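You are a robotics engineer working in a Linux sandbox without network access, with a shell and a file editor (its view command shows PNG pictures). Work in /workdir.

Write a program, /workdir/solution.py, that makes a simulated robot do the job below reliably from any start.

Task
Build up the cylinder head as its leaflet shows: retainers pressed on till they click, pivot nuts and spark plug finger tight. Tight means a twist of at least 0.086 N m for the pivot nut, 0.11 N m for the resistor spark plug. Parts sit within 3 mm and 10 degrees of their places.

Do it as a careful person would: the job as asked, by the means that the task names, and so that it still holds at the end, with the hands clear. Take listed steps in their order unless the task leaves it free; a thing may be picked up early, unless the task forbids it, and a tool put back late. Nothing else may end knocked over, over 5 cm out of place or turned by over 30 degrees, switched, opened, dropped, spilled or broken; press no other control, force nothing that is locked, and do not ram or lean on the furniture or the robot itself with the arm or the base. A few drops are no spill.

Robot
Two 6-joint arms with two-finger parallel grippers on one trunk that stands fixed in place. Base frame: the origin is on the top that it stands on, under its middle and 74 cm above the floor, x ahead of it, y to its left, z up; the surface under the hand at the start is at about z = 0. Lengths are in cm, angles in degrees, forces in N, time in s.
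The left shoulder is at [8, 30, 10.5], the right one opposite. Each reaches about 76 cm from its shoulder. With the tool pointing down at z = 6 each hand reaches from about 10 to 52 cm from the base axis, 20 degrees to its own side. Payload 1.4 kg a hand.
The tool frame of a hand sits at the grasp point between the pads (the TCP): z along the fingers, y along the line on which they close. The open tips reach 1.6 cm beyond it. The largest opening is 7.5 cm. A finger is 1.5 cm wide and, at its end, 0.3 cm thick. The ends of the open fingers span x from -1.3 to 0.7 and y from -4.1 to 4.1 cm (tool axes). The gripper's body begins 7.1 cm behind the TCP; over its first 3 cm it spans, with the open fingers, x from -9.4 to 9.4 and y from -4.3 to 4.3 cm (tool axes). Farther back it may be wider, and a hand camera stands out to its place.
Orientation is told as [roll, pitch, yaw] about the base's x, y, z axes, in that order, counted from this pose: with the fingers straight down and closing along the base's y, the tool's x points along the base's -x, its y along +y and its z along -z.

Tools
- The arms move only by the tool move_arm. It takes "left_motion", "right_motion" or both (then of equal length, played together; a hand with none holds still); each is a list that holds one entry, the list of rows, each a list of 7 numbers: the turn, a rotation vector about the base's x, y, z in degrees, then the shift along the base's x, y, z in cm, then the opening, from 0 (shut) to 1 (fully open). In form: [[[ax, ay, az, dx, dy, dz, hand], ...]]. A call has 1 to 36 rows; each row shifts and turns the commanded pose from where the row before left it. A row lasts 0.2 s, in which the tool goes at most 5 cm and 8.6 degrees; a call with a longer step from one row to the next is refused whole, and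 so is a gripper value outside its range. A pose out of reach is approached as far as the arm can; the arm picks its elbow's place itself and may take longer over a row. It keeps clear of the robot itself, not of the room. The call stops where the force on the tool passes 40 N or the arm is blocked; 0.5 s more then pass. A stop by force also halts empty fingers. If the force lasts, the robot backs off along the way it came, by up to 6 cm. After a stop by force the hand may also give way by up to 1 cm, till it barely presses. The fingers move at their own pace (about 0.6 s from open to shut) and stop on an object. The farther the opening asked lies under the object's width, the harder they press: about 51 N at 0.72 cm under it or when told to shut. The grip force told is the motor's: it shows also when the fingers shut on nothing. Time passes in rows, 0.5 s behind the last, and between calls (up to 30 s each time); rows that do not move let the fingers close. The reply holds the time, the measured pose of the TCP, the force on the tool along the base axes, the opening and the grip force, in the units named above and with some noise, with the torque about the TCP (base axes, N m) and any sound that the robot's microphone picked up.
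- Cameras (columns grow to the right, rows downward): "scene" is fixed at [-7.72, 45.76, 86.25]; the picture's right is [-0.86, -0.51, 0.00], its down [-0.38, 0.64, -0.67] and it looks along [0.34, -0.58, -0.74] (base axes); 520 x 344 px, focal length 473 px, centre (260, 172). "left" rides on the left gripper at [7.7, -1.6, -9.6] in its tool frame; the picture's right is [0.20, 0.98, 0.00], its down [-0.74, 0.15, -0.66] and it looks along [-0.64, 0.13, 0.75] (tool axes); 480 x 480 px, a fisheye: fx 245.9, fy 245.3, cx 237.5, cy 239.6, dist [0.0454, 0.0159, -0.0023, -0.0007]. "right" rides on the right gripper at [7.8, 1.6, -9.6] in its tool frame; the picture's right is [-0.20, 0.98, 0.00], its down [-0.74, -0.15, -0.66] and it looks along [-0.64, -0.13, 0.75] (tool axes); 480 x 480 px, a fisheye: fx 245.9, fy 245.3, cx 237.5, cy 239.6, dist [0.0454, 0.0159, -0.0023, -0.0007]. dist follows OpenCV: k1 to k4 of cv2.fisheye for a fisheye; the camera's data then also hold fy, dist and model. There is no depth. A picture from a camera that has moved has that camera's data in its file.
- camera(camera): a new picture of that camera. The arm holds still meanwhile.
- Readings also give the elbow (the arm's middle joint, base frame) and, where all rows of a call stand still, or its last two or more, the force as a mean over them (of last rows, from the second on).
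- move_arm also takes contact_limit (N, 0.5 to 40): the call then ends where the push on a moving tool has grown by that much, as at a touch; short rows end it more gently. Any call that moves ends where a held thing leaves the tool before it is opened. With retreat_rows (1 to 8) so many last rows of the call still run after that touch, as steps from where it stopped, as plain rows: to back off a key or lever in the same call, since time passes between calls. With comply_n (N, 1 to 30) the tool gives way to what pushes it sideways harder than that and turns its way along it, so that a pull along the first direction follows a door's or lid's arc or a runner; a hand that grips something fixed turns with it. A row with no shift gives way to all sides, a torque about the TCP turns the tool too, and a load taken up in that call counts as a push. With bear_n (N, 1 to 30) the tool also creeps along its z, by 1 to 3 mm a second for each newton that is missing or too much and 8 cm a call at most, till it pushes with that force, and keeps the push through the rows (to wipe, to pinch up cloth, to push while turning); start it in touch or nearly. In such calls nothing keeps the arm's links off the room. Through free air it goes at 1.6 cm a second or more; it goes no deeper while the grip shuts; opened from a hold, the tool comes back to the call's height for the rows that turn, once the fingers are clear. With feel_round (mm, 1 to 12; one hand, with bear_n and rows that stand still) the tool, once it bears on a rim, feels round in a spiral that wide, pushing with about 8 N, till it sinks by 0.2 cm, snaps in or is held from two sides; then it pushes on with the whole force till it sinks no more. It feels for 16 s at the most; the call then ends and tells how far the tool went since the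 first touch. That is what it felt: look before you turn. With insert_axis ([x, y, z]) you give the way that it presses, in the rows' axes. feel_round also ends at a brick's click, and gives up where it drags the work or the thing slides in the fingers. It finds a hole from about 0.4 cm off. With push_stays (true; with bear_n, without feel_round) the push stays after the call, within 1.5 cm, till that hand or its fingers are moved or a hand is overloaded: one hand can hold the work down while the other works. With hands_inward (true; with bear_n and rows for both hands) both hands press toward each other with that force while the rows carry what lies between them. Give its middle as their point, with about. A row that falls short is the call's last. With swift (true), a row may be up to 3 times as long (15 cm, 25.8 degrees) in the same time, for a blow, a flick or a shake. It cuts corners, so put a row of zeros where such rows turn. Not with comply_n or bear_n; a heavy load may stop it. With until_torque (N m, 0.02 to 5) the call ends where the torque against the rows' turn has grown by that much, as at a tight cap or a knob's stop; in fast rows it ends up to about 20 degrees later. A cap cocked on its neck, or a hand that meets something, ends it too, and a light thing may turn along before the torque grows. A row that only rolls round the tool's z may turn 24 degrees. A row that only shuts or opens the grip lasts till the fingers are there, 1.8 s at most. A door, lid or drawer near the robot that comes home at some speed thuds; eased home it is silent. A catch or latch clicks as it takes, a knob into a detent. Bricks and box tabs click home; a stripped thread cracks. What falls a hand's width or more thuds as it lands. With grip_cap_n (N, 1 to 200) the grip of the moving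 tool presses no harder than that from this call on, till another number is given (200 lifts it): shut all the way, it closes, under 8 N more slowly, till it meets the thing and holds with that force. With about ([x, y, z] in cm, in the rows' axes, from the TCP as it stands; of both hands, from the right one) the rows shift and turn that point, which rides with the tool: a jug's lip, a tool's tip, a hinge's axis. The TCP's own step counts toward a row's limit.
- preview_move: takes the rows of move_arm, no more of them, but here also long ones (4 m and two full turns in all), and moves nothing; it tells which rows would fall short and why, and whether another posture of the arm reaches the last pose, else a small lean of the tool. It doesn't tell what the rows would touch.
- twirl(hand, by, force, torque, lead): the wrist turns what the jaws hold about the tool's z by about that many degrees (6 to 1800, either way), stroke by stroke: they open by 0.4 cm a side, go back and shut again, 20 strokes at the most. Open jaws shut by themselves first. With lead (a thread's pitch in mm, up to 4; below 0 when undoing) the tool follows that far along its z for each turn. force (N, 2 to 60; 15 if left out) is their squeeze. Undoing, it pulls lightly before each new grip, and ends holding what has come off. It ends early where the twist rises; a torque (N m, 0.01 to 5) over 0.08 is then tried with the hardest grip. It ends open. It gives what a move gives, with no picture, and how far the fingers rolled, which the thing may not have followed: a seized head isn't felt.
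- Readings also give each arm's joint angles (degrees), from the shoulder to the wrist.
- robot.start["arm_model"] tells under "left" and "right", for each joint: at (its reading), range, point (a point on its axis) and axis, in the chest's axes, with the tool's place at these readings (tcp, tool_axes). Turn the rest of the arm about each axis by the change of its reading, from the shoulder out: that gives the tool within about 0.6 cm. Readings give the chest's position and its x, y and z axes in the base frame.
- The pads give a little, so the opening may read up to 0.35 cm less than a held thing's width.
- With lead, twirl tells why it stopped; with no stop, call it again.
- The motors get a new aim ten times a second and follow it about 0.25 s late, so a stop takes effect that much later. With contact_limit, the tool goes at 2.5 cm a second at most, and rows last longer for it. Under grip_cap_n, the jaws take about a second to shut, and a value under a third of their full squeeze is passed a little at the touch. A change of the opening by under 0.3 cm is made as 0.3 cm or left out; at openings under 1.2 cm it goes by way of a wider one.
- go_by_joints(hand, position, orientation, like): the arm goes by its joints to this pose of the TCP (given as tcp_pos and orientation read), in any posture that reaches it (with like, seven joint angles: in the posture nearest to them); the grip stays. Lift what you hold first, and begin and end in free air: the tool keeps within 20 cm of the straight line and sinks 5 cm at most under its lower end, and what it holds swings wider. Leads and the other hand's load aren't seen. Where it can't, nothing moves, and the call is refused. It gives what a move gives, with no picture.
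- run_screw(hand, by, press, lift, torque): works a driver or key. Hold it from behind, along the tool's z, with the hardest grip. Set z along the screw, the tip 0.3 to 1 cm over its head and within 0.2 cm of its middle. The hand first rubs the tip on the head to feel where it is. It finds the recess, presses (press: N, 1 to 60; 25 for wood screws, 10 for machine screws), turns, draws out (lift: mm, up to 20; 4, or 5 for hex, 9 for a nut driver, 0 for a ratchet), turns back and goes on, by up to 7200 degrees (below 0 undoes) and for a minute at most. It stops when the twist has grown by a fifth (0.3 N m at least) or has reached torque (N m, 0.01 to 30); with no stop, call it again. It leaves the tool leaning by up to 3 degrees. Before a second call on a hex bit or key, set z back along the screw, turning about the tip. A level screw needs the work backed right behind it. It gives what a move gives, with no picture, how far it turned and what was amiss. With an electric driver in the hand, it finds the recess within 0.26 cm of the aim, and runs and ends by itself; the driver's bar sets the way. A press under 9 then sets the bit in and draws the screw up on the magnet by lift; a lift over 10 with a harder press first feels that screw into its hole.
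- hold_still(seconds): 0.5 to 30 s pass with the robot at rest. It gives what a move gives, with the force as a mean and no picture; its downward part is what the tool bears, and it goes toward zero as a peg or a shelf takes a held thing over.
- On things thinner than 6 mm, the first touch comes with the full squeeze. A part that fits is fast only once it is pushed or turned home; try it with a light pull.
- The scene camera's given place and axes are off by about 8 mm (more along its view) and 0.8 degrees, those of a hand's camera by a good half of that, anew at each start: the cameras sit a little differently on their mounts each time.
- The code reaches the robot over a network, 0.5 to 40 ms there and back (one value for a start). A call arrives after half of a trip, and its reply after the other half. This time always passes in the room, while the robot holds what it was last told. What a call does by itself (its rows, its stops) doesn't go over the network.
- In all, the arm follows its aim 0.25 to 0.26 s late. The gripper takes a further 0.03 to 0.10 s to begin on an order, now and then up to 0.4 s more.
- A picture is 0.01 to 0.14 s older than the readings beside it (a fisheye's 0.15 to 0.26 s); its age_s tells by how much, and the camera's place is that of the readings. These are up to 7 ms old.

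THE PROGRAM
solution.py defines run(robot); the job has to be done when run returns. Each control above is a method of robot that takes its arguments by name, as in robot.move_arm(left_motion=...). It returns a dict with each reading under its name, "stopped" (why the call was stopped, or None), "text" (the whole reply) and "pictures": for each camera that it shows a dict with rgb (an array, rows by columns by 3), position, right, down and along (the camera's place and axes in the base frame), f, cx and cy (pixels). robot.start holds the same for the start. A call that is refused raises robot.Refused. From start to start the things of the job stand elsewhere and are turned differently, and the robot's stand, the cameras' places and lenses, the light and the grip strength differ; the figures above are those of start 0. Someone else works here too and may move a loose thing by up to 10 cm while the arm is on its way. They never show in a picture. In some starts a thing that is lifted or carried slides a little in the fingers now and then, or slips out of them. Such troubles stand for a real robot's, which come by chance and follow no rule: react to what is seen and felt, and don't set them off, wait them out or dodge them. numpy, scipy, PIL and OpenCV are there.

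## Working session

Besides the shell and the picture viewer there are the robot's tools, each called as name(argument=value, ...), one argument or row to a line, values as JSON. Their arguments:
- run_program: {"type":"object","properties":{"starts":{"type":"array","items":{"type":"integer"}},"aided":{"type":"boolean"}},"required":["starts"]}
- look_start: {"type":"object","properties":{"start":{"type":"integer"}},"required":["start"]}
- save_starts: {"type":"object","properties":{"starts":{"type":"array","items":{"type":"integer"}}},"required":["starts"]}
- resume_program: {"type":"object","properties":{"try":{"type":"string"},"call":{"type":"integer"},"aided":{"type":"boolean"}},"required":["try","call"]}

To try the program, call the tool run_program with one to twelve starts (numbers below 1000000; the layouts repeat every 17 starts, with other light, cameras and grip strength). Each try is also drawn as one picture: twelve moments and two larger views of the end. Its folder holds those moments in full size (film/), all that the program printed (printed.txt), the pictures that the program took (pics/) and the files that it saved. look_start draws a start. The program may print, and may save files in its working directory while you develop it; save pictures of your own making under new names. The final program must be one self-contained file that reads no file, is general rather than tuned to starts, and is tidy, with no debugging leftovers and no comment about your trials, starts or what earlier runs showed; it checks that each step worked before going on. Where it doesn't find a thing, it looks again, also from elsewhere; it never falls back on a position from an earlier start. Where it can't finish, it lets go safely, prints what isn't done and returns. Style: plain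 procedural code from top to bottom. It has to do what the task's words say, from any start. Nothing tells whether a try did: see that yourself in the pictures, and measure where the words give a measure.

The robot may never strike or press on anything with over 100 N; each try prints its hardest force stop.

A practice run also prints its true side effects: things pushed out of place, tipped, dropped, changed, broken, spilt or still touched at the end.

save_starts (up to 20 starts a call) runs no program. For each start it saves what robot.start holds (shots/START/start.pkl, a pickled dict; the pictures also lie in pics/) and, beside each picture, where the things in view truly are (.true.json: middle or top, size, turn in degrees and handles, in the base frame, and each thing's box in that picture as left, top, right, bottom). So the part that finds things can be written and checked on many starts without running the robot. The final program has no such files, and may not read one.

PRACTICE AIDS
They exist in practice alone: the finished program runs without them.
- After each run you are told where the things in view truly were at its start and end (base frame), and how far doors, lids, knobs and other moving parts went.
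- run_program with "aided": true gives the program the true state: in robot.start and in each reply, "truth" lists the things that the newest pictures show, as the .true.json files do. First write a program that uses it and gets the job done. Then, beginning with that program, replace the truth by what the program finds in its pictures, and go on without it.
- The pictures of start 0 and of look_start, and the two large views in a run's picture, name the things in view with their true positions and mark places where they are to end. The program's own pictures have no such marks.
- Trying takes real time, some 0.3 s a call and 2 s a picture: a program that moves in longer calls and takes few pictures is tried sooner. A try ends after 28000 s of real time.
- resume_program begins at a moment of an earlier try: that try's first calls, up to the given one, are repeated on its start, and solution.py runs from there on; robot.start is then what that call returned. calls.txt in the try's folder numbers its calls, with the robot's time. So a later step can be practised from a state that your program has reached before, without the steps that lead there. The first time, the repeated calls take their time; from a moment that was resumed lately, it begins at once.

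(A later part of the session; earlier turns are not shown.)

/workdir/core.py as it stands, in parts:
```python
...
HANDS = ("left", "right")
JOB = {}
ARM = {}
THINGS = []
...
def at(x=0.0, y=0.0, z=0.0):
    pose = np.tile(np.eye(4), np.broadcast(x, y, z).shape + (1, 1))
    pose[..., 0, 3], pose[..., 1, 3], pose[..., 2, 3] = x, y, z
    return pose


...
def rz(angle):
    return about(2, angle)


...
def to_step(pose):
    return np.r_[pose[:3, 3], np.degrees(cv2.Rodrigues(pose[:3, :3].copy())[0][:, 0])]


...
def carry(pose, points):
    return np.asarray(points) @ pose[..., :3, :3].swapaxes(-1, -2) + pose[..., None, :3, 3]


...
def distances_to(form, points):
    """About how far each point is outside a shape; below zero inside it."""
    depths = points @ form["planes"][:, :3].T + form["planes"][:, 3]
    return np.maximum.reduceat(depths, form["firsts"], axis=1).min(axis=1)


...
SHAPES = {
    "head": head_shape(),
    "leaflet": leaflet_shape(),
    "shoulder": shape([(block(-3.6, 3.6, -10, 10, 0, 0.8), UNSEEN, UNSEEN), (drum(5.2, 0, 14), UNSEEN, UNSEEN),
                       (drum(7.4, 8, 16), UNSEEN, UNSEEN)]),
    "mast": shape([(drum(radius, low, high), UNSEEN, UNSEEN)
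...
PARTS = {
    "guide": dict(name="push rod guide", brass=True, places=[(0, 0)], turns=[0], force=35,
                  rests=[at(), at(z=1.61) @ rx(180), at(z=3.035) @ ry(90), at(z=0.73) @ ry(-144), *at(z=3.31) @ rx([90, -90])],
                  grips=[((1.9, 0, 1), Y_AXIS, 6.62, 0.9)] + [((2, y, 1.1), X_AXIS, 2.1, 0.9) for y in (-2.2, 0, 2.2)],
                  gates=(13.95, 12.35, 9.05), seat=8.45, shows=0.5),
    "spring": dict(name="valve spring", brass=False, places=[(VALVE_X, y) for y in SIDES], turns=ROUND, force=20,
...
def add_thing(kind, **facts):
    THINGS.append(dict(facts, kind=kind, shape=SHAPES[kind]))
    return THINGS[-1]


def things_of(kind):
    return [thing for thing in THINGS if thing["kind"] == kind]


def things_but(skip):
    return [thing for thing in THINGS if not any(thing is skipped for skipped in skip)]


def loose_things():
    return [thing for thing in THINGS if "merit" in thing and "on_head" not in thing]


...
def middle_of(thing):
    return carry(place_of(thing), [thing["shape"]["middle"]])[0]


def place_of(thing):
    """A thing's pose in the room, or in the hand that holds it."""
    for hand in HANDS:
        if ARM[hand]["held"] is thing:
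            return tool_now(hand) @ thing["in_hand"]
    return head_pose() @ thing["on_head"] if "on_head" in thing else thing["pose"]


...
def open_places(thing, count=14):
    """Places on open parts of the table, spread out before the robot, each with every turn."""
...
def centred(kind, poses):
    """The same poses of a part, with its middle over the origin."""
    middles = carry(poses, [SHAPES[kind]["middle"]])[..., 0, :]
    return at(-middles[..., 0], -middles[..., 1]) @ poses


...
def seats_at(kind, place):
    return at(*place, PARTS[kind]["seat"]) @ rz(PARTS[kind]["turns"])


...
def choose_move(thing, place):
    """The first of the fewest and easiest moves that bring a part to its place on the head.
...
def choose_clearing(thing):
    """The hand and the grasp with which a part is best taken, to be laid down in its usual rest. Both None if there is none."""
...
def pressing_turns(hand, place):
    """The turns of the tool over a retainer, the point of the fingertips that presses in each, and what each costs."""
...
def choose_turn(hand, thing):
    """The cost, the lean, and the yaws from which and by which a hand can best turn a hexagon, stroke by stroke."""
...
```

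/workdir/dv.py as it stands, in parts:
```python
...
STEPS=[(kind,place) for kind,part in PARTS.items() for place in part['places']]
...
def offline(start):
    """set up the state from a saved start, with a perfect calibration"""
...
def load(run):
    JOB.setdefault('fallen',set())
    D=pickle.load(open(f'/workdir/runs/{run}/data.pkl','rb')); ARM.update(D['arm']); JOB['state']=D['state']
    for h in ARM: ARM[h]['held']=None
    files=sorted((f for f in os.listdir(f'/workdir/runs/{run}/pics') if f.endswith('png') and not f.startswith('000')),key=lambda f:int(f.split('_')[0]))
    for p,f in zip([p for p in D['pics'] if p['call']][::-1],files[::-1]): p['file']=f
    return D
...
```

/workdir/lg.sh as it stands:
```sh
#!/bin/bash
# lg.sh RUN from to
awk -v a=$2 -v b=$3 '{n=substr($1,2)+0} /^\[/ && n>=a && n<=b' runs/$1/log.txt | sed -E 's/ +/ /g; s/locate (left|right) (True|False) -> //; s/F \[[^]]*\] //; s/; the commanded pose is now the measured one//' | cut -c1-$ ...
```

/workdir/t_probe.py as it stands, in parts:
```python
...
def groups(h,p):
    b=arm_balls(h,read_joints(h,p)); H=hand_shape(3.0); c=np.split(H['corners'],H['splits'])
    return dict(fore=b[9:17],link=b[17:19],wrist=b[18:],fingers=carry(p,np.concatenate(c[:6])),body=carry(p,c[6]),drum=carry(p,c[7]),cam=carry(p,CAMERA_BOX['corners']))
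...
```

```bash
cd /workdir && cat t_odd.sh && ./t_odd.sh '046_*' | cut -c1-210 | head -150
```

```text
#!/bin/bash
for f in runs/$1/log.txt; do echo "# $f"; awk '/^===/{s=$3" "$4} /-> False|out of reach|REFUSED|thud|left the tool|passed its|blocked|Error|survey \(/{ if ($0 !~ /see_head|travel .* 7.50|screw.*stopped/) print s" "$0}' $f | sed -E 's/ +/ /g; s/hand out of reach, approached as far as the arm can: row [0-9]+ //; s/; the commanded pose is now the measured one//' | cut -c1-${2:-120}; done
# runs/046_start115/log.txt
 [129] travel right [ 21.42 -48.39 24. ] -> False NO WAY (6s)
 [265] travel right [ 21.42 -48.39 24. ] -> False NO WAY (5s)
2 spring [408] survey (spring) [25.65 6.43 0. ] -> None 
4 retainer [530] travel left [-2.8 21.1 5.33] 3.40 -> False NO WAY (4s)
4 retainer [530] pick left retainer {} -> False F [-1.2, 1.5, -2.1] w 1.15 T[-0.6, 21.2, 0.5] y15.0 t0 z[0.0, 0.9] (4s)
4 retainer [544] pick left retainer {} -> False F [0.3, 0.4, -0.6] w 3.36 T[-0.7, 21.2, 0.5] y15.0 t0 z[0.0, 0.9] 
4 retainer [557] pick left retainer {} -> False F [0.7, -1.1, -0.6] w 3.36 T[-0.7, 21.2, 0.5] y15.0 t0 z[0.0, 0.9] 
4 retainer [566] see_on_table left retainer 5 -> False 0.32 [-2.52 20.84 0.56] T[-1.6, 20.7, 0.5] y-9.0 t0 z[0.0, 0.9] 
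4 retainer [567] pick left retainer {} -> False F [0.2, 0.6, -0.2] w 3.36 T[-1.6, 20.7, 0.5] y-9.0 t0 z[0.0, 0.9] 
4 retainer [578] travel left [21.42 48.39 24. ] -> False NO WAY (6s)
4 retainer [599] survey (retainer) [-2.52 20.84 0.45] -> None 
10 nut [1060] ! move_arm pick ['stopped in row 2 (left hand): the held thing left the tool']
10 nut [1062] pick left nut {} -> False F [-0.3, 0.2, -0.9] w 2.9 T[11.6, 16.1, 0.8] y70.0 t90 z[0.0, 1.5] 
# runs/046_start116/log.txt
4 retainer [341] pick right retainer {} -> False F [-0.6, -0.5, -1.5] w 3.44 T[26.9, 16.0, 0.5] y60.0 t0 z[0.0, 0.9] 
9 nut [626] ! move_arm pick/travel ["right (row 13: the arm would meet the robot's body; short by 0.9 cm and 1.0 degrees
9 nut [627] travel right [ 18.64 -28.28 5.25] 2.93 -> False NO WAY 
9 nut [627] pick right nut {} -> False F [-0.1, 1.0, 1.2] w 2.9 T[19.4, -26.5, 0.8] y-5.0 t90 z[0.0, 1.5] 
# runs/046_start117/log.txt
1 spring [249] ! move_arm insert/travel ['stopped in row 1 (left hand): the held thing left the tool']
1 spring [249] travel left [34.83 13.51 16.62] -> False NO WAY 
1 spring [249] insert left [-2.5 -2.1 8.45] -> False 
1 spring [257] survey (spring) [27.05 37.17 6.53] -> None 
1 spring [290] ! move_arm pick/rise ['stopped in row 5 (left hand): the held thing left the tool']
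1 spring [295] survey (spring) [30.74 26.27 6.66] -> None 
4 retainer [544] pass_gates left [-2.5 2.1 11.2] True -> False 
8 rocker [766] see_on_table right rocker 25 -> False 0.05 [35.14 0.14 0.85] T[27.8, 1.0, 0.9] y64.0 t0 z[0.0, 1.7] 
8 rocker [767] pick right rocker {} -> False F [0.7, 0.4, 0.8] w 3.29 T[27.8, 1.0, 0.9] y64.0 t0 z[0.0, 1.7] 
8 rocker [770] survey (rocker) [35.14 0.14 0.85] -> None 
# runs/046_start118/log.txt
1 spring [149] see_on_table right spring 25 -> False 0.03 [23.97 15.98 1.5 ] T[21.8, 9.2, 1.5] y38.0 t0 z[0.0, 3.0] (2s)
1 spring [150] pick right spring {} -> False F [0.1, -2.5, -0.8] w 3.31 T[21.8, 9.2, 1.5] y38.0 t0 z[0.0, 3.0] (2s)
1 spring [189] survey (spring) [23.97 15.98 1.5 ] -> None 
3 retainer [348] pass_gates left [-2.5 -2.1 11.2] True -> False 
3 retainer [382] pass_gates left [-2.5 -2.1 11.2] True -> False 
3 retainer [439] pass_gates left [-2.5 -2.1 11.2] True -> False 
3 retainer [440] insert left [-2.5 -2.1 11.2] -> False (10s)
# runs/046_start119/log.txt
1 spring [153] ! move_arm pick/rise ['stopped in row 5 (right hand): the held thing left the tool']
1 spring [171] survey (spring) [13.52 1.63 6.27] -> None 
1 spring [177] ! move_arm travel ["left (row 31: the arm would meet the robot's body; short by 0.3 cm and 2.0 degrees)"]
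# runs/046_start120/log.txt
# runs/046_start121/log.txt
0 guide [90] see_on_table left guide 25 -> False 0.18 [18.53 1.13 0.8 ] T[19.3, 8.0, 0.8] y-89.0 t0 z[0.0, 1.7] 
0 guide [91] pick left guide {} -> False F [-0.2, -0.4, -0.3] w 7.49 T[19.3, 8.0, 0.8] y-89.0 t0 z[0.0, 1.7] 
0 guide [99] survey (guide) [18.53 1.13 0.8 ] -> None 
# runs/046_start122/log.txt
8 rocker [524] ! move_arm pick/reach_for/settle ["right (row 2: the arm would meet the robot's body; short by 0.4 cm and
8 rocker [524] REFUSED go_by_joints it found no way there; nothing moved
8 rocker [525] pick right rocker {} -> False F [0.6, -0.8, -0.8] w 3.13 T[12.3, -17.7, 0.9] y-18.0 t0 z[0.0, 1.7] 
8 rocker [534] ! move_arm pick/reach_for/feel_table ["left (row 8: the arm would meet the robot's body; short by 0.3 cm 
8 rocker [535] feel_table left rocker -> False 1.70 
8 rocker [536] pick left rocker {} -> False F [0.4, 2.7, -1.3] w 7.1 T[12.3, -17.7, 0.9] y-18.0 t0 z[0.0, 1.7] (2s)
# runs/046_start123/log.txt
0 guide [89] see_on_table left guide 25 -> False 0.06 [47.7 2.56 0.8 ] T[47.9, 12.0, 0.8] y80.0 t0 z[0.0, 1.7] 
0 guide [90] pick left guide {} -> False F [-0.3, 0.4, -0.2] w 3.26 T[47.9, 12.0, 0.8] y80.0 t0 z[0.0, 1.7] 
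0 guide [96] survey (guide) [47.7 2.56 0.8 ] -> None 
0 guide [111] ! move_arm set_down/travel ['stopped in row 8 (left hand): the held thing left the tool']
0 guide [111] travel left [18. 16.87 5.6 ] -> False NO WAY 
0 guide [111] set_down left [18. 14.96 0. ] -> False 
0 guide [114] set_down left [33.04 40. 0. ] -> False 
0 guide [137] survey (guide) [31.14 40.13 5.53] -> None 
0 guide [160] ! move_arm pick/rise ['stopped in row 5 (left hand): the held thing left the tool']
0 guide [165] survey (guide) [33.52 6.51 5.55] -> None 
1 spring [251] pick right spring {} -> False F [-1.4, 0.1, 0.1] w 3.4 T[39.4, 5.1, 1.5] y87.0 t0 z[0.0, 3.0] (2s)
2 spring [320] watch right spring left (-3,0,2.70,5.40) -> False (3s)
2 spring [349] pass_gates left [-2.5 2.1 8.45] False -> False (5s)
2 spring [377] pass_gates left [-2.5 2.1 8.45] False -> False (5s)
2 spring [401] pass_gates left [-2.5 2.1 8.45] False -> False (5s)
2 spring [402] insert left [-2.5 2.1 8.45] -> False (29s)
# runs/046_start124/log.txt
# runs/046_start125/log.txt
1 spring [207] pass_gates left [-2.5 -2.1 8.45] True -> False (3s)
# runs/046_start126/log.txt
1 spring [182] see_on_table left spring 25 -> False 0.07 [37.42 42.33 1.5 ] T[31.4, 38.9, 1.5] y-158.0 t0 z[0.0, 3.0] 
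1 spring [183] pick left spring {} -> False F [0.2, -0.1, -0.7] w 3.3 T[31.4, 38.9, 1.5] y-158.0 t0 z[0.0, 3.0] 
1 spring [186] survey (spring) [37.42 42.33 1.5 ] -> None 
7 rocker [538] watch left rocker right (-3,0,1.63,3.25) -> False (2s)
11 plug [989] pass_gates left [-7.2 0. 7.8] True -> False 
```

```bash
cd /workdir; cat t_tight.py
```

```text
from dv import *
for run in sys.argv[1:]:
    D=load(run); P=D['pics']; last=-9; rows=[]; groups=[]
    for c,n,st,r,cmd in D['replies']:
        if st=='tighten' and n=='move_arm':
            if c>last+12: groups.append([])
            groups[-1].append((c,r,cmd)); last=c
    for g in groups:
        h=max(HANDS,key=lambda h:np.std([r[h+'_grip_width'] for c,r,_ in g])); print(run,g[0][0],g[-1][0],h); s=[]
        for (c,r,_),(c2,r2,cmd) in zip(g,g[1:]):
            JOB['reply']=r; lag=to_step(read_pose(h,joints_now(h))@inv(cmd[h]))[5]
            if r[h+'_grasp_force']>5 or 'left the' in r['text']: s.append(f"{r[h+'_grip_width']:.2f}/{lag:.1f}/{r[h+'_wrist_torque'][2]:.2f}"+('!' if 'left the' in r['text'] else ''))
            elif s and s[-1]!='|': s.append('|')
        print('  ',*s[5:10],'...',*s[-14:])
```

View /workdir/runs/046_start123/film.png

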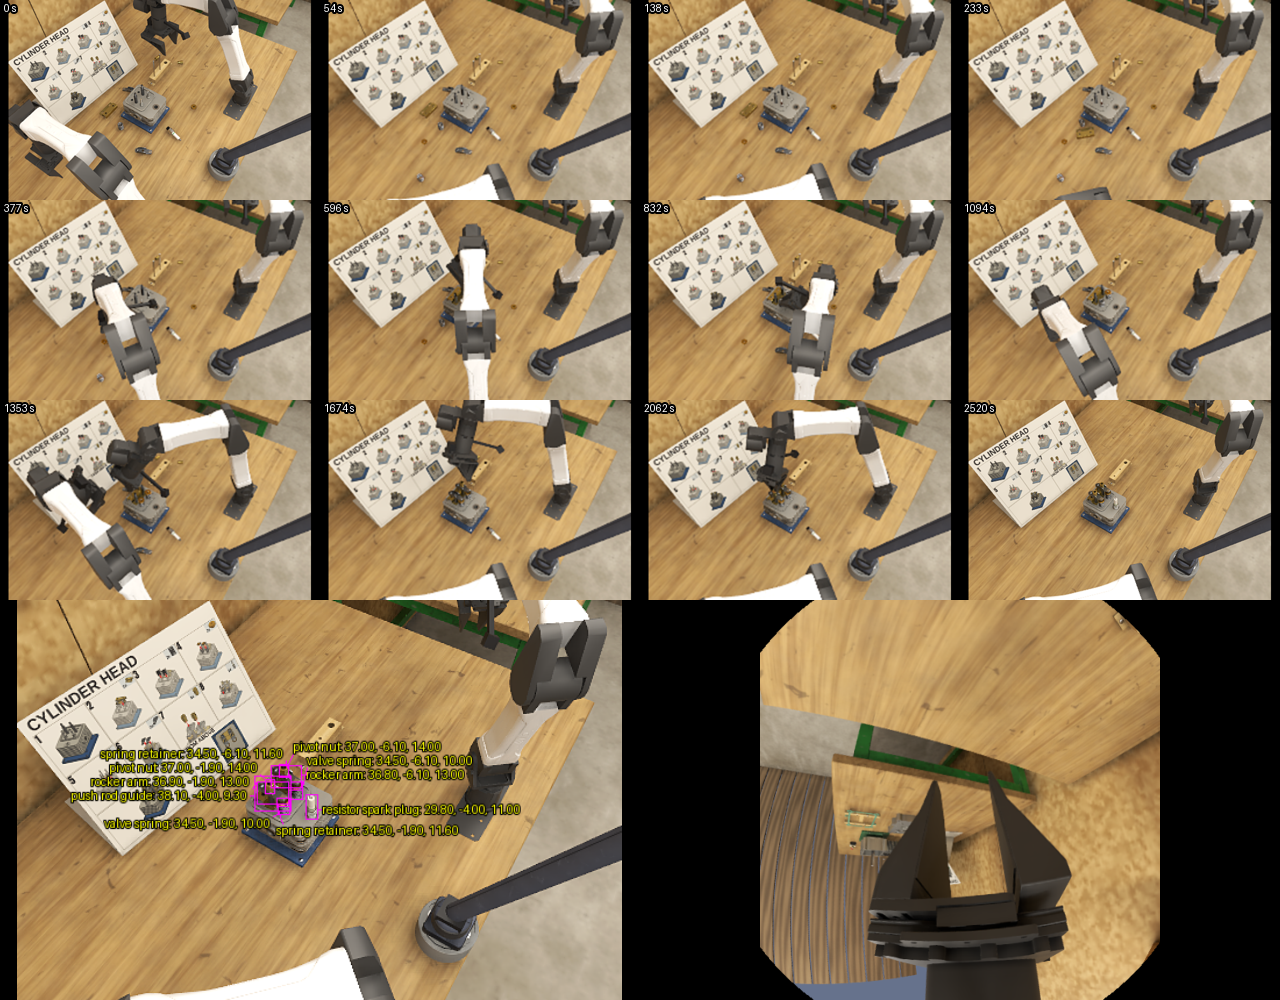

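```bash
cd /workdir && cat > t_twist.py <<'E'
from dv import *
import glob
for d in sorted(glob.glob('runs/'+sys.argv[1])):
    R=pickle.load(open(d+'/data.pkl','rb'))['replies']; groups=[]; last=-99
    for c,n,st,r,cmd in R:
        if st.endswith('screw') and n=='move_arm':
            if c>last+6: groups.append([])
            groups[-1].append((c,r)); last=c
    out=[]
    for g in groups:
        h=max(HANDS,key=lambda h:np.std([r[h+'_grip_width'] for c,r in g]))
        T=[(r[h+'_wrist_torque'][2],bool(r['stopped']),r['text']) for (c0,r0),(c,r) in zip(g,g[1:]) if r[h+'_grasp_force']>5 and r0[h+'_grasp_force']>5]
        if not T: continue
        free=[t for t,s,_ in T if not s]
        out.append(f"{len(T)}x free {np.median(free) if free else 9:.2f} end "+'/'.join(f"{t:.2f}"+('*' if s else '') for t,s,_ in T[-2:]))
    print(d[-3:],' | '.join(out))
print(T[-1][2][:900])
E
OMP_NUM_THREADS=1 python3 t_twist.py '046_*'; grep -h -o "heard: [a-z ,]*" runs/046_*/log.txt | sort | uniq -c
```

```text
115 20x free 0.04 end -0.04*/0.06* | 20x free 0.03 end -0.03*/-0.03* | 14x free 0.04 end -0.11*/-0.03*
116 20x free 0.04 end -0.04*/-0.08* | 20x free 0.03 end -0.04*/-0.02* | 14x free 0.03 end -0.08*/-0.09*
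117 20x free 0.02 end -0.09*/-0.09* | 20x free 0.01 end -0.08*/-0.05* | 13x free 0.04 end -0.13*/-0.07*
118 20x free 0.02 end -0.03*/-0.02* | 20x free 0.04 end -0.02*/-0.10* | 13x free 0.04 end -0.02*/-0.04*
119 20x free 0.04 end -0.01*/-0.02* | 19x free 0.01 end -0.03*/-0.01* | 14x free 0.03 end -0.13*/-0.16*
120 20x free 0.03 end -0.10*/0.00* | 20x free 0.03 end -0.05*/-0.13* | 13x free 0.04 end -0.12*/-0.15*
121 20x free 0.04 end -0.05*/-0.23* | 20x free 0.03 end -0.04*/-0.04* | 14x free 0.04 end -0.05*/-0.10*
122 20x free 0.01 end -0.05*/-0.06* | 20x free 0.03 end -0.04*/-0.08* | 13x free 0.02 end -0.12*/-0.16*
123 20x free 0.03 end -0.02*/-0.09* | 19x free 0.04 end -0.06*/-0.04* | 14x free 0.04 end -0.14*/-0.10*
124 19x free 0.04 end 0.02*/-0.06* | 20x free 0.03 end -0.06*/-0.05* | 14x free 0.04 end -0.12*/-0.10*
125 19x free 0.03 end -0.04*/0.02* | 19x free 0.03 end -0.06*/-0.03* | 13x free 0.03 end -0.07*/-0.15*
126 19x free 0.03 end -0.03*/0.02* | 20x free 0.02 end -0.04*/-0.08* | 14x free 0.05 end -0.12*/-0.10*
time_s: 2166.5
left_tcp_pos: [29.23, 15.49, 11.1]
left_orientation: [-1.8, -15.9, 7.2]
left_force: [-0.4, 0.1, -0.7]
left_wrist_torque: [0.07, 0.03, -0.1]
left_grip_width: 1.84
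left_grasp_force: 33.7
left_joint angles: [31.6, -4.6, 0.0, 111.4, 59.6, 98.4, 37.5]
left_elbow: [5.9, 30.1, 36.79]
right_tcp_pos: [20.17, -47.5, 23.02]
right_orientation: [0.0, -21.2, -54.5]
right_force: [-0.7, 0.5, 0.3]
right_wrist_torque: [-0.02, 0.01, -0.03]
right_grip_width: 7.45
right_grasp_force: 0.1
right_joint angles: [-50.7, -14.8, 0.0, 92.8, 80.9, 91.4, 3.6]
right_elbow: [3.01, -26.3, 35.99]
left joints allow a turn about the tool's z of: [170.0, -80.0]
chest position: [0.01, 0.0, 10.5]
chest axes: [[1.0, 0.0, 0.0], [0.0, 1.0, 0.0], [0.0, 0.0, 1.0]]
stopped in row 5 (left hand): the torque grew by the amount asked; the commanded pose is now the measured one
     24 heard: snap
```

```bash
cd /workdir && ./lg.sh 046_start118 322 470 175 | grep -v '! move_arm' | cut -c1-150 | awk 'NR%2==1' | head -40; echo; ./lg.sh 046_start123 316 430 175 | grep -v '! move_arm' | cut -c1-150 | awk 'NR%2==1'| head -30
```

```text
[325] pick left retainer {} -> True w 2.07 T[45.2, 12.5, 3.8] y99.0 t1 z[3.3, 4.2] 
[335] [-2.02 -2.26 13.63] tilt [ 1.34 -0.68] s 0.77 0.13 ih [-0.36 0. 0.51 1.64] w 2.07 T[34.6, -1.2, 14.4] y112.0 t0 z[14.0, 14.9] 
[342] [-2.59 -2.1 12.16] tilt [-1.83 1.04] s 0.76 0.10 ih [-0.27 -0.01 0.41 0.26] w 2.07 T[34.1, -1.0, 12.9] y112.0 t3 z[12.4, 13.4] 
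[348] pass_gates left [-2.5 -2.1 11.2] True -> False 
[355] [-2.43 -2.15 12.85] tilt [-0.04 -0.37] s 0.77 0.11 ih [-0.32 -0.01 0.43 0.57] w 2.07 T[34.2, -1.0, 13.7] y112.0 t2 z[13.2, 14.1] 
[367] [-2.49 -2.11 12.77] tilt [ 0.18 -0.11] s 0.77 0.12 ih [-0.33 0.01 0.44 0.69] w 2.07 T[34.1, -1.0, 13.6] y112.0 t1 z[13.1, 14.0] 
[376] [-2.75 -2.51 12.13] tilt [-1.15 2.16] s 0.78 0.07 ih [-0.34 0.05 0.39 -0.34] w 2.07 T[33.8, -1.4, 12.9] y111.0 t5 z[12.3, 13.5] 
[382] pass_gates left [-2.5 -2.1 11.2] True -> False 
[389] [-2.4 -2.17 12.89] tilt [-0.5 -0.15] s 0.78 0.09 ih [-0.27 0.05 0.22 -4.37] w 1.95 T[34.3, -1.1, 13.6] y98.0 t8 z[12.9, 14.2] 
[403] [-2.83 -2.14 12.77] tilt [-2.71 0.72] s 0.79 0.03 ih [-0.06 0.03 0.03 -8.02] w 1.95 T[34.0, -1.2, 13.4] y98.0 t6 z[12.8, 14.0] 
[416] [-2.73 -2.11 12.95] tilt [-2.69 0.91] s 0.78 0.05 ih [-0.07 0.01 0.04 -8.12] w 1.95 T[34.2, -1.1, 13.5] y98.0 t6 z[12.9, 14.1] 
[427] [-2.73 -2.1 11.56] tilt [ 0.75 -0.14] s 0.76 0.05 ih [ 0.14 -0.03 -0.25 -7.23] w 1.95 T[34.5, -1.1, 11.9] y99.0 t4 z[11.3, 12.4] 
[439] [-2.68 -2.08 11.53] tilt [0.48 1.47] s 0.76 0.10 ih [ 0.14 -0.01 -0.24 -8.01] w 1.95 T[34.5, -1.1, 11.9] y98.0 t4 z[11.3, 12.4] 
[440] insert left [-2.5 -2.1 11.2] -> False (10s)
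[452] [-2.12 -2.6 13.3 ] tilt [-0.35 0.59] s 0.78 0.13 ih [-0.05 0.03 0.03 -8.24] w 1.95 T[34.9, -1.6, 13.9] y68.0 t4 z[13.3, 14.4] 
[466] [-1.61 -2.14 13.82] tilt [-1.22 0.39] s 0.74 0.10 ih [-0.05 0.03 0.03 -8.68] w 1.95 T[35.3, -1.2, 14.4] y68.0 t3 z[13.8, 14.9] 

[316] pick left spring {} -> True w 1.97 T[38.9, 5.2, 4.7] y88.0 t1 z[3.2, 6.2] (4s)
[321] [-2.44 2.11 13.79] tilt [2.67 0.96] s 0.69 -0.07 ih [ 0.33 -0.05 0.12 -2.46] w 1.97 T[34.8, -1.9, 14.7] y-152.0 t1 z[13.2, 16.2] 
[329] [-2.55 1.99 12.98] tilt [2.07 0.36] s 0.69 -0.05 ih [ 0.35 -0.02 0.13 -3.05] w 1.97 T[34.6, -2.0, 13.9] y-152.0 t1 z[12.4, 15.4] 
[337] [-2.58 2.04 11.18] tilt [-1.79 -0.25] s 0.68 -0.03 ih [ 0.28 -0.1 0.13 -1.32] w 1.97 T[34.6, -2.0, 12.2] y-152.0 t3 z[10.6, 13.7] 
[344] [-2.58 2.06 9. ] tilt [0.6 1.2] s 0.64 0.00 ih [ 0.28 -0.01 0.14 -5.8 ] w 1.97 T[34.6, -1.9, 10.0] y-152.0 t0 z[8.5, 11.5] 
[349] pass_gates left [-2.5 2.1 8.45] False -> False (5s)
[353] [-2.31 2.25 12.88] tilt [ 0.62 -0.01] s 0.64 0.04 ih [ 0.31 0.09 0.12 -9.82] w 1.97 T[34.8, -1.6, 13.9] y-151.0 t4 z[12.3, 15.5] 
[363] [-2.48 2.1 12.87] tilt [ 0.14 -0.28] s 0.65 0.03 ih [ 0.28 0.09 0.13 -11.22] w 1.97 T[34.7, -1.7, 13.9] y-151.0 t5 z[12.3, 15.5] 
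[367] [-2.64 1.85 9.11] tilt [-3.05 0.4 ] s 0.64 0.07 ih [ 0.28 0.09 0.1 -9.18] w 1.97 T[34.4, -2.0, 10.1] y-151.0 t5 z[8.5, 11.7] 
[377] [-2.3 1.97 9.13] tilt [-0.25 2.49] s 0.64 0.00 ih [ 0.5 0.09 0.13 -14.57] w 1.97 T[34.6, -1.9, 10.0] y-151.0 t1 z[8.5, 11.6] 
[379] [-2.29 1.96 13.38] tilt [0.76 2.75] s 0.63 0.01 ih [ 0.55 0.07 0.13 -15.1 ] w 1.97 T[34.6, -2.0, 14.2] y-151.0 t1 z[12.7, 15.7] 
[387] [-2.44 2.07 12.8 ] tilt [-0.13 -0.33] s 0.65 -0.01 ih [ 0.52 0.07 0.14 -14.76] w 1.97 T[34.4, -1.9, 13.7] y-151.0 t2 z[12.1, 15.2] 
[391] [-2.38 1.91 9.16] tilt [-2.22 -0.1 ] s 0.62 0.04 ih [ 0.48 0.1 0.1 -13.65] w 1.97 T[34.5, -2.0, 10.0] y-150.0 t1 z[8.5, 11.6] 
[401] [-2.18 2.01 9.16] tilt [-4.41 1.43] s 0.61 0.08 ih [ 0.53 0.08 0.12 -14.67] w 1.97 T[34.6, -1.9, 10.0] y-150.0 t0 z[8.5, 11.5] 
[402] insert left [-2.5 2.1 8.45] -> False (29s)
[410] [-3. 2. 13.33] tilt [ 0.12 -0.86] s 0.66 -0.07 ih [ -0.03 -0.06 0.26 -14.94] w 1.97 T[34.2, -2.0, 14.7] y-150.0 t4 z[13.1, 16.3] 
[422] [-2.46 2.08 13.09] tilt [-1.9 -0.52] s 0.65 -0.05 ih [ 0.12 -0.07 0.07 -12.94] w 1.97 T[34.7, -1.9, 14.0] y-150.0 t4 z[12.4, 15.6] 
```

```bash
cd /workdir; cat t_plan.py; sed -n '120,200p' dv.py; ls shots | head -40 | tr '\n' ' '
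```

```text
from dv import *
for s in map(int,sys.argv[1:]):
    offline(s); print('start',s,JOB['state'][36:],len(THINGS)); core.choose_move=choose_move
    for kind,place in STEPS:
        th=[t for t in things_of(kind) if 'on_head' not in t]
        if not th: print('  missing',kind); continue
        th=th[0]; out=[];t0=time.time(); p0=th['pose'][:2,3].round()
        for n in range(4):
            m=choose_move(th,place)
            if m[1] is None: out.append('NONE'); break
            out.append(f"{m[0]:.1f} {m[1]} "+descr_move(m,th,place).split('] ')[1])
            if m[3] is None: break
            th['pose']=m[3]
        th['on_head']=seats_at(kind,place)[0]@at(z=-2.8*(kind=='rod'))
        if len(out)>1 or 'NONE' in out or float(out[0].split()[0])>2.5 or time.time()-t0>3: print('  ',kind,p0,out,round(time.time()-t0,1))
    def go():
        for s in STEPS[n:]:
            if not core.fit_part(*s): print('FAILED',s); break
        for h in HANDS: core.empty_hand(h); core.park(h)
    guarded(go)
def true_part(t):
    k=NAMES[t['name']]; x,y,z=t['centre']; yaw=t['yaw']
    if k=='guide': return at(x,y)@rz(yaw+90)@at(-1)
    if k=='rocker': return at(x,y)@rz(yaw+90)@at(.2)
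    if k=='nut': return at(x,y,.75)@rz(yaw-90)@ry(90)@at(z=-1.15)
    if k=='plug': return at(x,y,.97)@rz(yaw-90)@ry(90)@at(z=-3.65)
    if k=='rod': return at(x,y,.4)
    if k=='leaflet': return at(x,y)@rz(yaw+90)
    return at(x,y)
class Fake:
    def __init__(s,start): s.start=start
def offline(start):
    """set up the state from a saved start, with a perfect calibration"""
    d=pickle.load(open(f'/workdir/shots/{start}/start.pkl','rb'))
    T=json.load(open(f'/workdir/shots/{start}/pics/000_scene.true.json'))['things']
    JOB.update(reply=d,robot=Fake(d),state=np.zeros(39),floor=3,lost=[],fallen=set(),random=np.random.default_rng(0)); THINGS.clear(); add_thing('mast',pose=at())
    for h in HANDS: learn_arm(h,d); ARM[h]['mount']=MOUNT[h]; add_thing('shoulder',pose=at(*ARM[h]['base']))
    rods=np.mean([t['centre'] for t in T if t['name']=='push rod'],axis=0)
    JOB['state'][36:38]=rods[:2]-[4.1,-17.9]
    add_thing('head',on_head=at()); add_thing('stand',pose=at(*rods[:2]))
    for t in T:
        k=NAMES[t['name']]; add_thing(k,pose=true_part(t),**({} if k=='leaflet' else dict(hole=0) if k=='rod' else dict(merit=2)))
def load(run):
    JOB.setdefault('fallen',set())
    D=pickle.load(open(f'/workdir/runs/{run}/data.pkl','rb')); ARM.update(D['arm']); JOB['state']=D['state']
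    for h in ARM: ARM[h]['held']=None
    files=sorted((f for f in os.listdir(f'/workdir/runs/{run}/pics') if f.endswith('png') and not f.startswith('000')),key=lambda f:int(f.split('_')[0]))
    for p,f in zip([p for p in D['pics'] if p['call']][::-1],files[::-1]): p['file']=f
    return D
def enter(run,v):
    """the state in which a view was taken"""
    v['rgb']=cv2.imread(f"/workdir/runs/{run}/pics/{v['file']}")[:,:,::-1].copy(); v['image']=v['rgb'].astype(np.float32)
    JOB.update(state=v['state'].copy(),reply=v['reply']); THINGS[:]=[dict(t,shape=SHAPES[t['kind']]) for t in v['things']]
    for h in ARM: ARM[h]['head']=v['heads'].get(h); ARM[h]['held']=None if v['held'].get(h) is None else THINGS[v['held'][h]]
    return v
0 1 10 11 12 13 14 15 16 2 3 4 5 6 7 8 9 
```

```bash
cd /workdir && cat > t_dist.py <<'E'
from dv import *
import matplotlib; 
E
python3 -c "import matplotlib" 2>&1 | tail -1; cat > t_dist.py <<'E'
from dv import *
img=np.full((700,1300,3),255,np.uint8); col=dict(guide=(0,160,200),spring=(200,0,0),retainer=(0,120,0),rocker=(0,0,0),nut=(0,0,255),plug=(200,0,200),rod=(150,150,150))
def px(p,o): return int(o-p[1]*6.2),int(520-p[0]*6.2)
A=[]
for s in range(17):
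    offline(s); h=JOB['state'][36:38]; L=things_of('leaflet')[0]
    print(s,h.round(),'leaflet',(L['pose'][:2,3]-h).round(),round(to_step(L['pose'])[5]),len(loose_things()))
    for t in loose_things():
        m=middle_of(t); A.append((s,t['kind'],*m[:2],*h))
        cv2.circle(img,px(m,330),4,col[t['kind']],-1); cv2.circle(img,px(m[:2]-h+[35,0],980),4,col[t['kind']],-1)
    cv2.drawMarker(img,px(h,330),(0,200,200),cv2.MARKER_CROSS,20,2)
for y in(30,-30): cv2.circle(img,px((6,y),330),35,(0,0,0),1)
cv2.circle(img,px((0,0),330),33,(0,0,0),1); cv2.rectangle(img,px((35-9,-6.5),980),px((40,6.5),980),(0,0,0),1); cv2.rectangle(img,px((37.5,-27.4),980),px((40.7,-12.7),980),(0,0,0),1)
cv2.imwrite('v/a.png',img); pickle.dump(A,open('dist.pkl','wb'))
P=np.array([a[2:] for a in A]); rel=P[:,:2]-P[:,2:]
print('rel r',np.percentile(norm(rel,axis=1),[0,5,25,50,75,95,100]),'x',np.percentile(rel[:,0],[0,5,50,95,100]),'y',np.percentile(rel[:,1],[0,5,50,95,100]))
for h in HANDS: print(ARM[h]['base'])
d=np.min([norm(P[:,:2]-ARM[h]['base'],axis=1) for h in HANDS],axis=0); print('base',np.percentile(d,[0,2,5,50,95,98,100]))
print('nn',np.percentile([min(norm(np.array(a[2:4])-b[2:4]) for b in A if b[0]==a[0] and b is not a) for a in A],[0,5,25,50]))
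E
rm -f v/a.png; OMP_NUM_THREADS=1 python3 t_dist.py
```

```text
ModuleNotFoundError: No module named 'matplotlib'
0 [32. -4.] leaflet [30.  3.] 1 10
1 [37. 16.] leaflet [28.  5.] 0 10
2 [37.  6.] leaflet [28.  8.] 8 10
3 [27. -9.] leaflet [27. -3.] -7 10
4 [37. -4.] leaflet [27.  1.] -8 10
5 [37. -4.] leaflet [23. -7.] 2 10
6 [37.  6.] leaflet [28. -2.] 5 10
7 [37. 16.] leaflet [28. -2.] -10 10
8 [37. -4.] leaflet [27. -4.] 5 10
9 [37. -4.] leaflet [27. -5.] -4 10
10 [37.  6.] leaflet [29.  4.] -4 10
11 [32.  1.] leaflet [25. 13.] 2 10
12 [ 37. -14.] leaflet [ 23. -11.] 9 10
13 [27.  6.] leaflet [24. -9.] -1 10
14 [37. -4.] leaflet [24. 12.] 3 9
15 [37. 16.] leaflet [29. -7.] 10 10
16 [37.  1.] leaflet [29. -5.] -8 10
rel r [ 9.01 10.78 14.09 18.27 25.23 34.01 43.88] x [-27.6  -20.56  -4.19  11.11  20.99] y [-42.3  -30.24  -1.2   23.92  30.3 ]
[ 5.99 30.  ]
[  5.99 -30.  ]
base [10.42 13.53 14.91 30.47 48.87 50.27 51.78]
nn [4.21 4.79 7.29 9.26]
```

View /workdir/v/a.png

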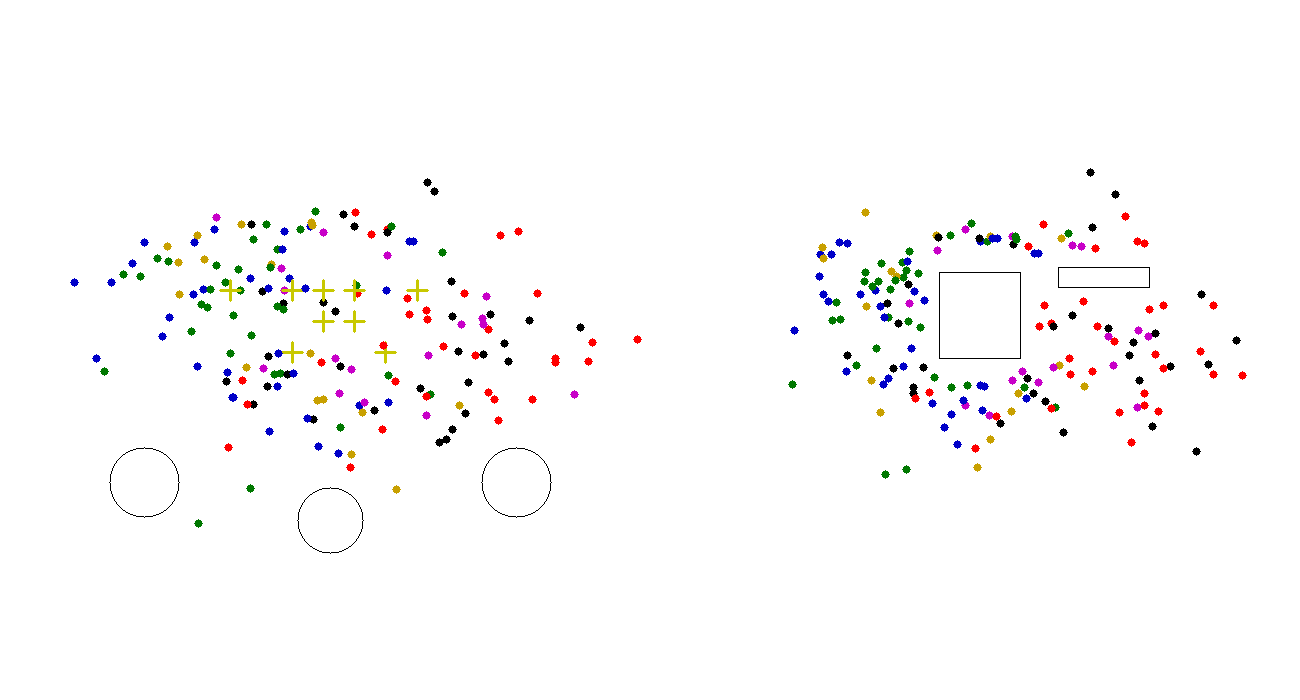

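```bash
cd /workdir && cat > t_synth.py <<'E'
from dv import *
import importlib.util
sp=importlib.util.spec_from_file_location('K','/workdir/core.py'); K=importlib.util.module_from_spec(sp); sp.loader.exec_module(K)
K.JOB,K.ARM,K.THINGS,K.SHAPES=JOB,ARM,THINGS,SHAPES
A=pickle.load(open('dist.pkl','rb')); rel=np.array([(a[2]-a[4],a[3]-a[5]) for a in A]); kinds=[a[1] for a in A]
def gap(t,o): return cKDTree(carry(place_of(o),o['shape']['dots'])[:,:2]).query(carry(t['pose'],t['shape']['dots'])[:,:2])[0].min()
def layout(seed):
    rng=np.random.default_rng(seed); offline(int(rng.integers(17))); THINGS[:]=things_but(loose_things())
    new=np.array([rng.choice([27,32,37],p=[.2,.2,.6]),rng.choice(np.arange(-14,17,5))]); d=new-JOB['state'][36:38]; JOB['state'][36:38]=new
    for t in THINGS:
        if t['kind'] in('stand','rod','leaflet'): t['pose']=at(*d)@t['pose']
    for kind,_ in STEPS:
        while kind!='rod':
            i=rng.integers(len(rel))
            if kinds[i]!=kind and rng.random()>.12: continue
            p=new+rel[i]+rng.normal(0,2.5,2); t=dict(kind=kind,shape=SHAPES[kind],merit=2,pose=at(*p)@rz(rng.uniform(0,360))@centred(kind,PARTS[kind]['rests'][0]))
            r=min(norm(p-ARM[h]['base']) for h in HANDS)
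            if not(10<r<52 and p[0]>-1) or distances_to(SHAPES['head'],np.array([[*(p-new),.5]]))[0]<1 or p[0]>place_of(things_of('leaflet')[0])[0,3]-9: continue
            if all(gap(t,o)>GAPS.get(o['kind'],GAPS['part']) for o in THINGS if o['kind']!='rod'): THINGS.append(t); break
GAPS=dict(head=1.5,stand=1.5,leaflet=1.0,shoulder=1.2,mast=2,part=1.6)
def play(seed,verbose=False):
    layout(seed); out=[]
    for kind,place in STEPS:
        for n in range(8):
            spare=[t for t in things_of(kind) if 'on_head' not in t]
            c,h,g,pose,th=min(((*K.choose_move(t,place),t) for t in spare),key=lambda p:p[0])
            if h is None:
                for o in sorted(loose_things(),key=lambda o:norm(middle_of(o)-middle_of(th))):
                    if norm(middle_of(o)-middle_of(th))<12 and K.choose_clearing(o)[0]:
                        o['pose']=K.open_places(o)[0]@centred(o['kind'],PARTS[o['kind']]['rests'][0]); out.append('clear'); break
                else: break
            elif pose is None: break
            else: th['pose']=pose
        if h is None or pose is not None:
            m=middle_of(th); near=min((gap(th,o),o['kind']) for o in things_but([th]) if o['kind']!='rod' and ('on_head' not in o or o['kind']=='head'))
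            out.append(f"NONE {kind} {m[:2].round(1)} rel {(m[:2]-JOB['state'][36:38]).round(1)} near {near[1]} {near[0]:.1f}")
            if verbose: return th,place
        th['on_head']=seats_at(kind,place)[0]@at(z=-2.8*(kind=='rod'))
    print(seed,JOB['state'][36:38],out,flush=True)
if __name__=='__main__':
    if sys.argv[1]=='gaps':
        G={}
        for s in range(17):
            offline(s)
            for t in loose_things():
                for o in things_but([t]):
                    if o['kind']!='rod': G.setdefault(o['kind'] if o['kind'] in GAPS else 'part',[]).append(gap(t,o))
        for k,v in G.items(): print(k,np.sort(v)[:8])
    else:
        for seed in range(*map(int,sys.argv[1:])): play(seed)
E
export OMP_NUM_THREADS=1; python3 t_synth.py gaps; time python3 t_synth.py 0 2
```

```text
mast [2.14 2.8  3.28 4.49 5.64 7.41 8.67 9.11]
shoulder [0.65 1.29 1.79 1.92 2.91 3.74 4.08 5.12]
head [0.6  1.39 1.45 1.51 1.61 1.78 1.81 1.86]
stand [0.36 1.37 1.57 1.57 1.89 2.25 2.43 2.46]
part [0.03 0.03 0.42 0.42 0.43 0.43 0.54 0.54]
leaflet [2.5  2.56 3.04 3.13 3.9  3.99 4.32 4.44]
0 [32.  6.] []
1 [37.  1.] []
real	0m37.403s
user	0m37.006s
sys	0m0.151s
```

```bash
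cd /workdir && sed -i 's/^GAPS=.*/GAPS=dict(head=1.2,stand=1.2,leaflet=2.4,shoulder=.6,mast=2,part=.5)/' t_synth.py && export OMP_NUM_THREADS=1 && (timeout 1700 python3 t_synth.py 0 80 > sy1.txt 2>&1 & timeout 1700 python3 t_synth.py 100 180 > sy2.txt 2>&1; wait); cat sy1.txt sy2.txt | wc -l; grep -h -v '\[\]' sy1.txt sy2.txt | cut -c1-220
```

```text
Still running in the background as job /tmp/bash_jobs.1000/84c950a2a567 (pid 30329).
```

```bash
cat /tmp/bash_jobs.1000/84c950a2a567/stdout
```

```text
160
111 [27. -9.] ['NONE rocker [37.1 -7.9] rel [10.1  1.1] near head 2.0']
112 [ 37. -14.] ['NONE plug [50.  -5.8] rel [13.   8.2] near leaflet 2.7']
136 [ 27. -14.] ['NONE plug [ 15.1 -23.3] rel [-11.9  -9.3] near shoulder 0.9']
```

```bash
cd /workdir && cat > t_grid.py <<'E'
from t_synth import *
for x in map(int,sys.argv[1:]):
  for y in range(-19,22,5):
    offline(6); THINGS[:]=things_but(loose_things()); d=np.array([x,y])-JOB['state'][36:38]; JOB['state'][36:38]=x,y
    for t in THINGS:
        if t['kind'] in('stand','rod','leaflet'): t['pose']=at(*d)@t['pose']
    out=[]
    for kind,place in STEPS:
        if kind=='rod': th=[t for t in things_of('rod') if 'on_head' not in t][0]
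        else: th=add_thing(kind,merit=2,pose=K.open_places(dict(shape=SHAPES[kind]))[0]@centred(kind,PARTS[kind]['rests'][0]))
        m=K.choose_move(th,place); th['on_head']=seats_at(kind,place)[0]@at(z=-2.8*(kind=='rod'))
        if m[0]>20: out.append(f'{kind} {m[0]:.0f}')
        if kind=='retainer': out.append(f"p{min(K.pressing_turns(h,place)[2].min() for h in HANDS):.1f}")
        if 'tight' in PARTS[kind]:
            r=min(K.choose_turn(h,th) for h in HANDS); out.append(f"t{r[0]:.1f}/{r[3]}"); th['on_head']=at(z=PARTS[kind]['tight']-th['on_head'][2,3])@th['on_head']
    print(x,y,*out,flush=True)
E
export OMP_NUM_THREADS=1; (timeout 560 python3 t_grid.py 27 37 > sy1.txt 2>&1 & timeout 560 python3 t_grid.py 32 42 22 > sy2.txt 2>&1; wait); cat sy1.txt sy2.txt
```

```text
Traceback (most recent call last):
  File "/workdir/t_grid.py", line 15, in <module>
    r=min(K.choose_turn(h,th) for h in HANDS); out.append(f"t{r[0]:.1f}/{r[3]}"); th['on_head']=at(z=PARTS[kind]['tight']-th['on_head'][2,3])@th['on_head']
  File "/workdir/t_grid.py", line 15, in <genexpr>
    r=min(K.choose_turn(h,th) for h in HANDS); out.append(f"t{r[0]:.1f}/{r[3]}"); th['on_head']=at(z=PARTS[kind]['tight']-th['on_head'][2,3])@th['on_head']
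          ~~~~~~~~~~~~~^^^^^^
  File "/workdir/core.py", line 2067, in choose_turn
    opening, room, offers = opening_for(thing["width"]), room_for(hand, [thing], drops=()), []
                                        ~~~~~^^^^^^^^^
KeyError: 'width'
Traceback (most recent call last):
  File "/workdir/t_grid.py", line 15, in <module>
    r=min(K.choose_turn(h,th) for h in HANDS); out.append(f"t{r[0]:.1f}/{r[3]}"); th['on_head']=at(z=PARTS[kind]['tight']-th['on_head'][2,3])@th['on_head']
  File "/workdir/t_grid.py", line 15, in <genexpr>
    r=min(K.choose_turn(h,th) for h in HANDS); out.append(f"t{r[0]:.1f}/{r[3]}"); th['on_head']=at(z=PARTS[kind]['tight']-th['on_head'][2,3])@th['on_head']
          ~~~~~~~~~~~~~^^^^^^
  File "/workdir/core.py", line 2067, in choose_turn
    opening, room, offers = opening_for(thing["width"]), room_for(hand, [thing], drops=()), []
                                        ~~~~~^^^^^^^^^
KeyError: 'width'
```

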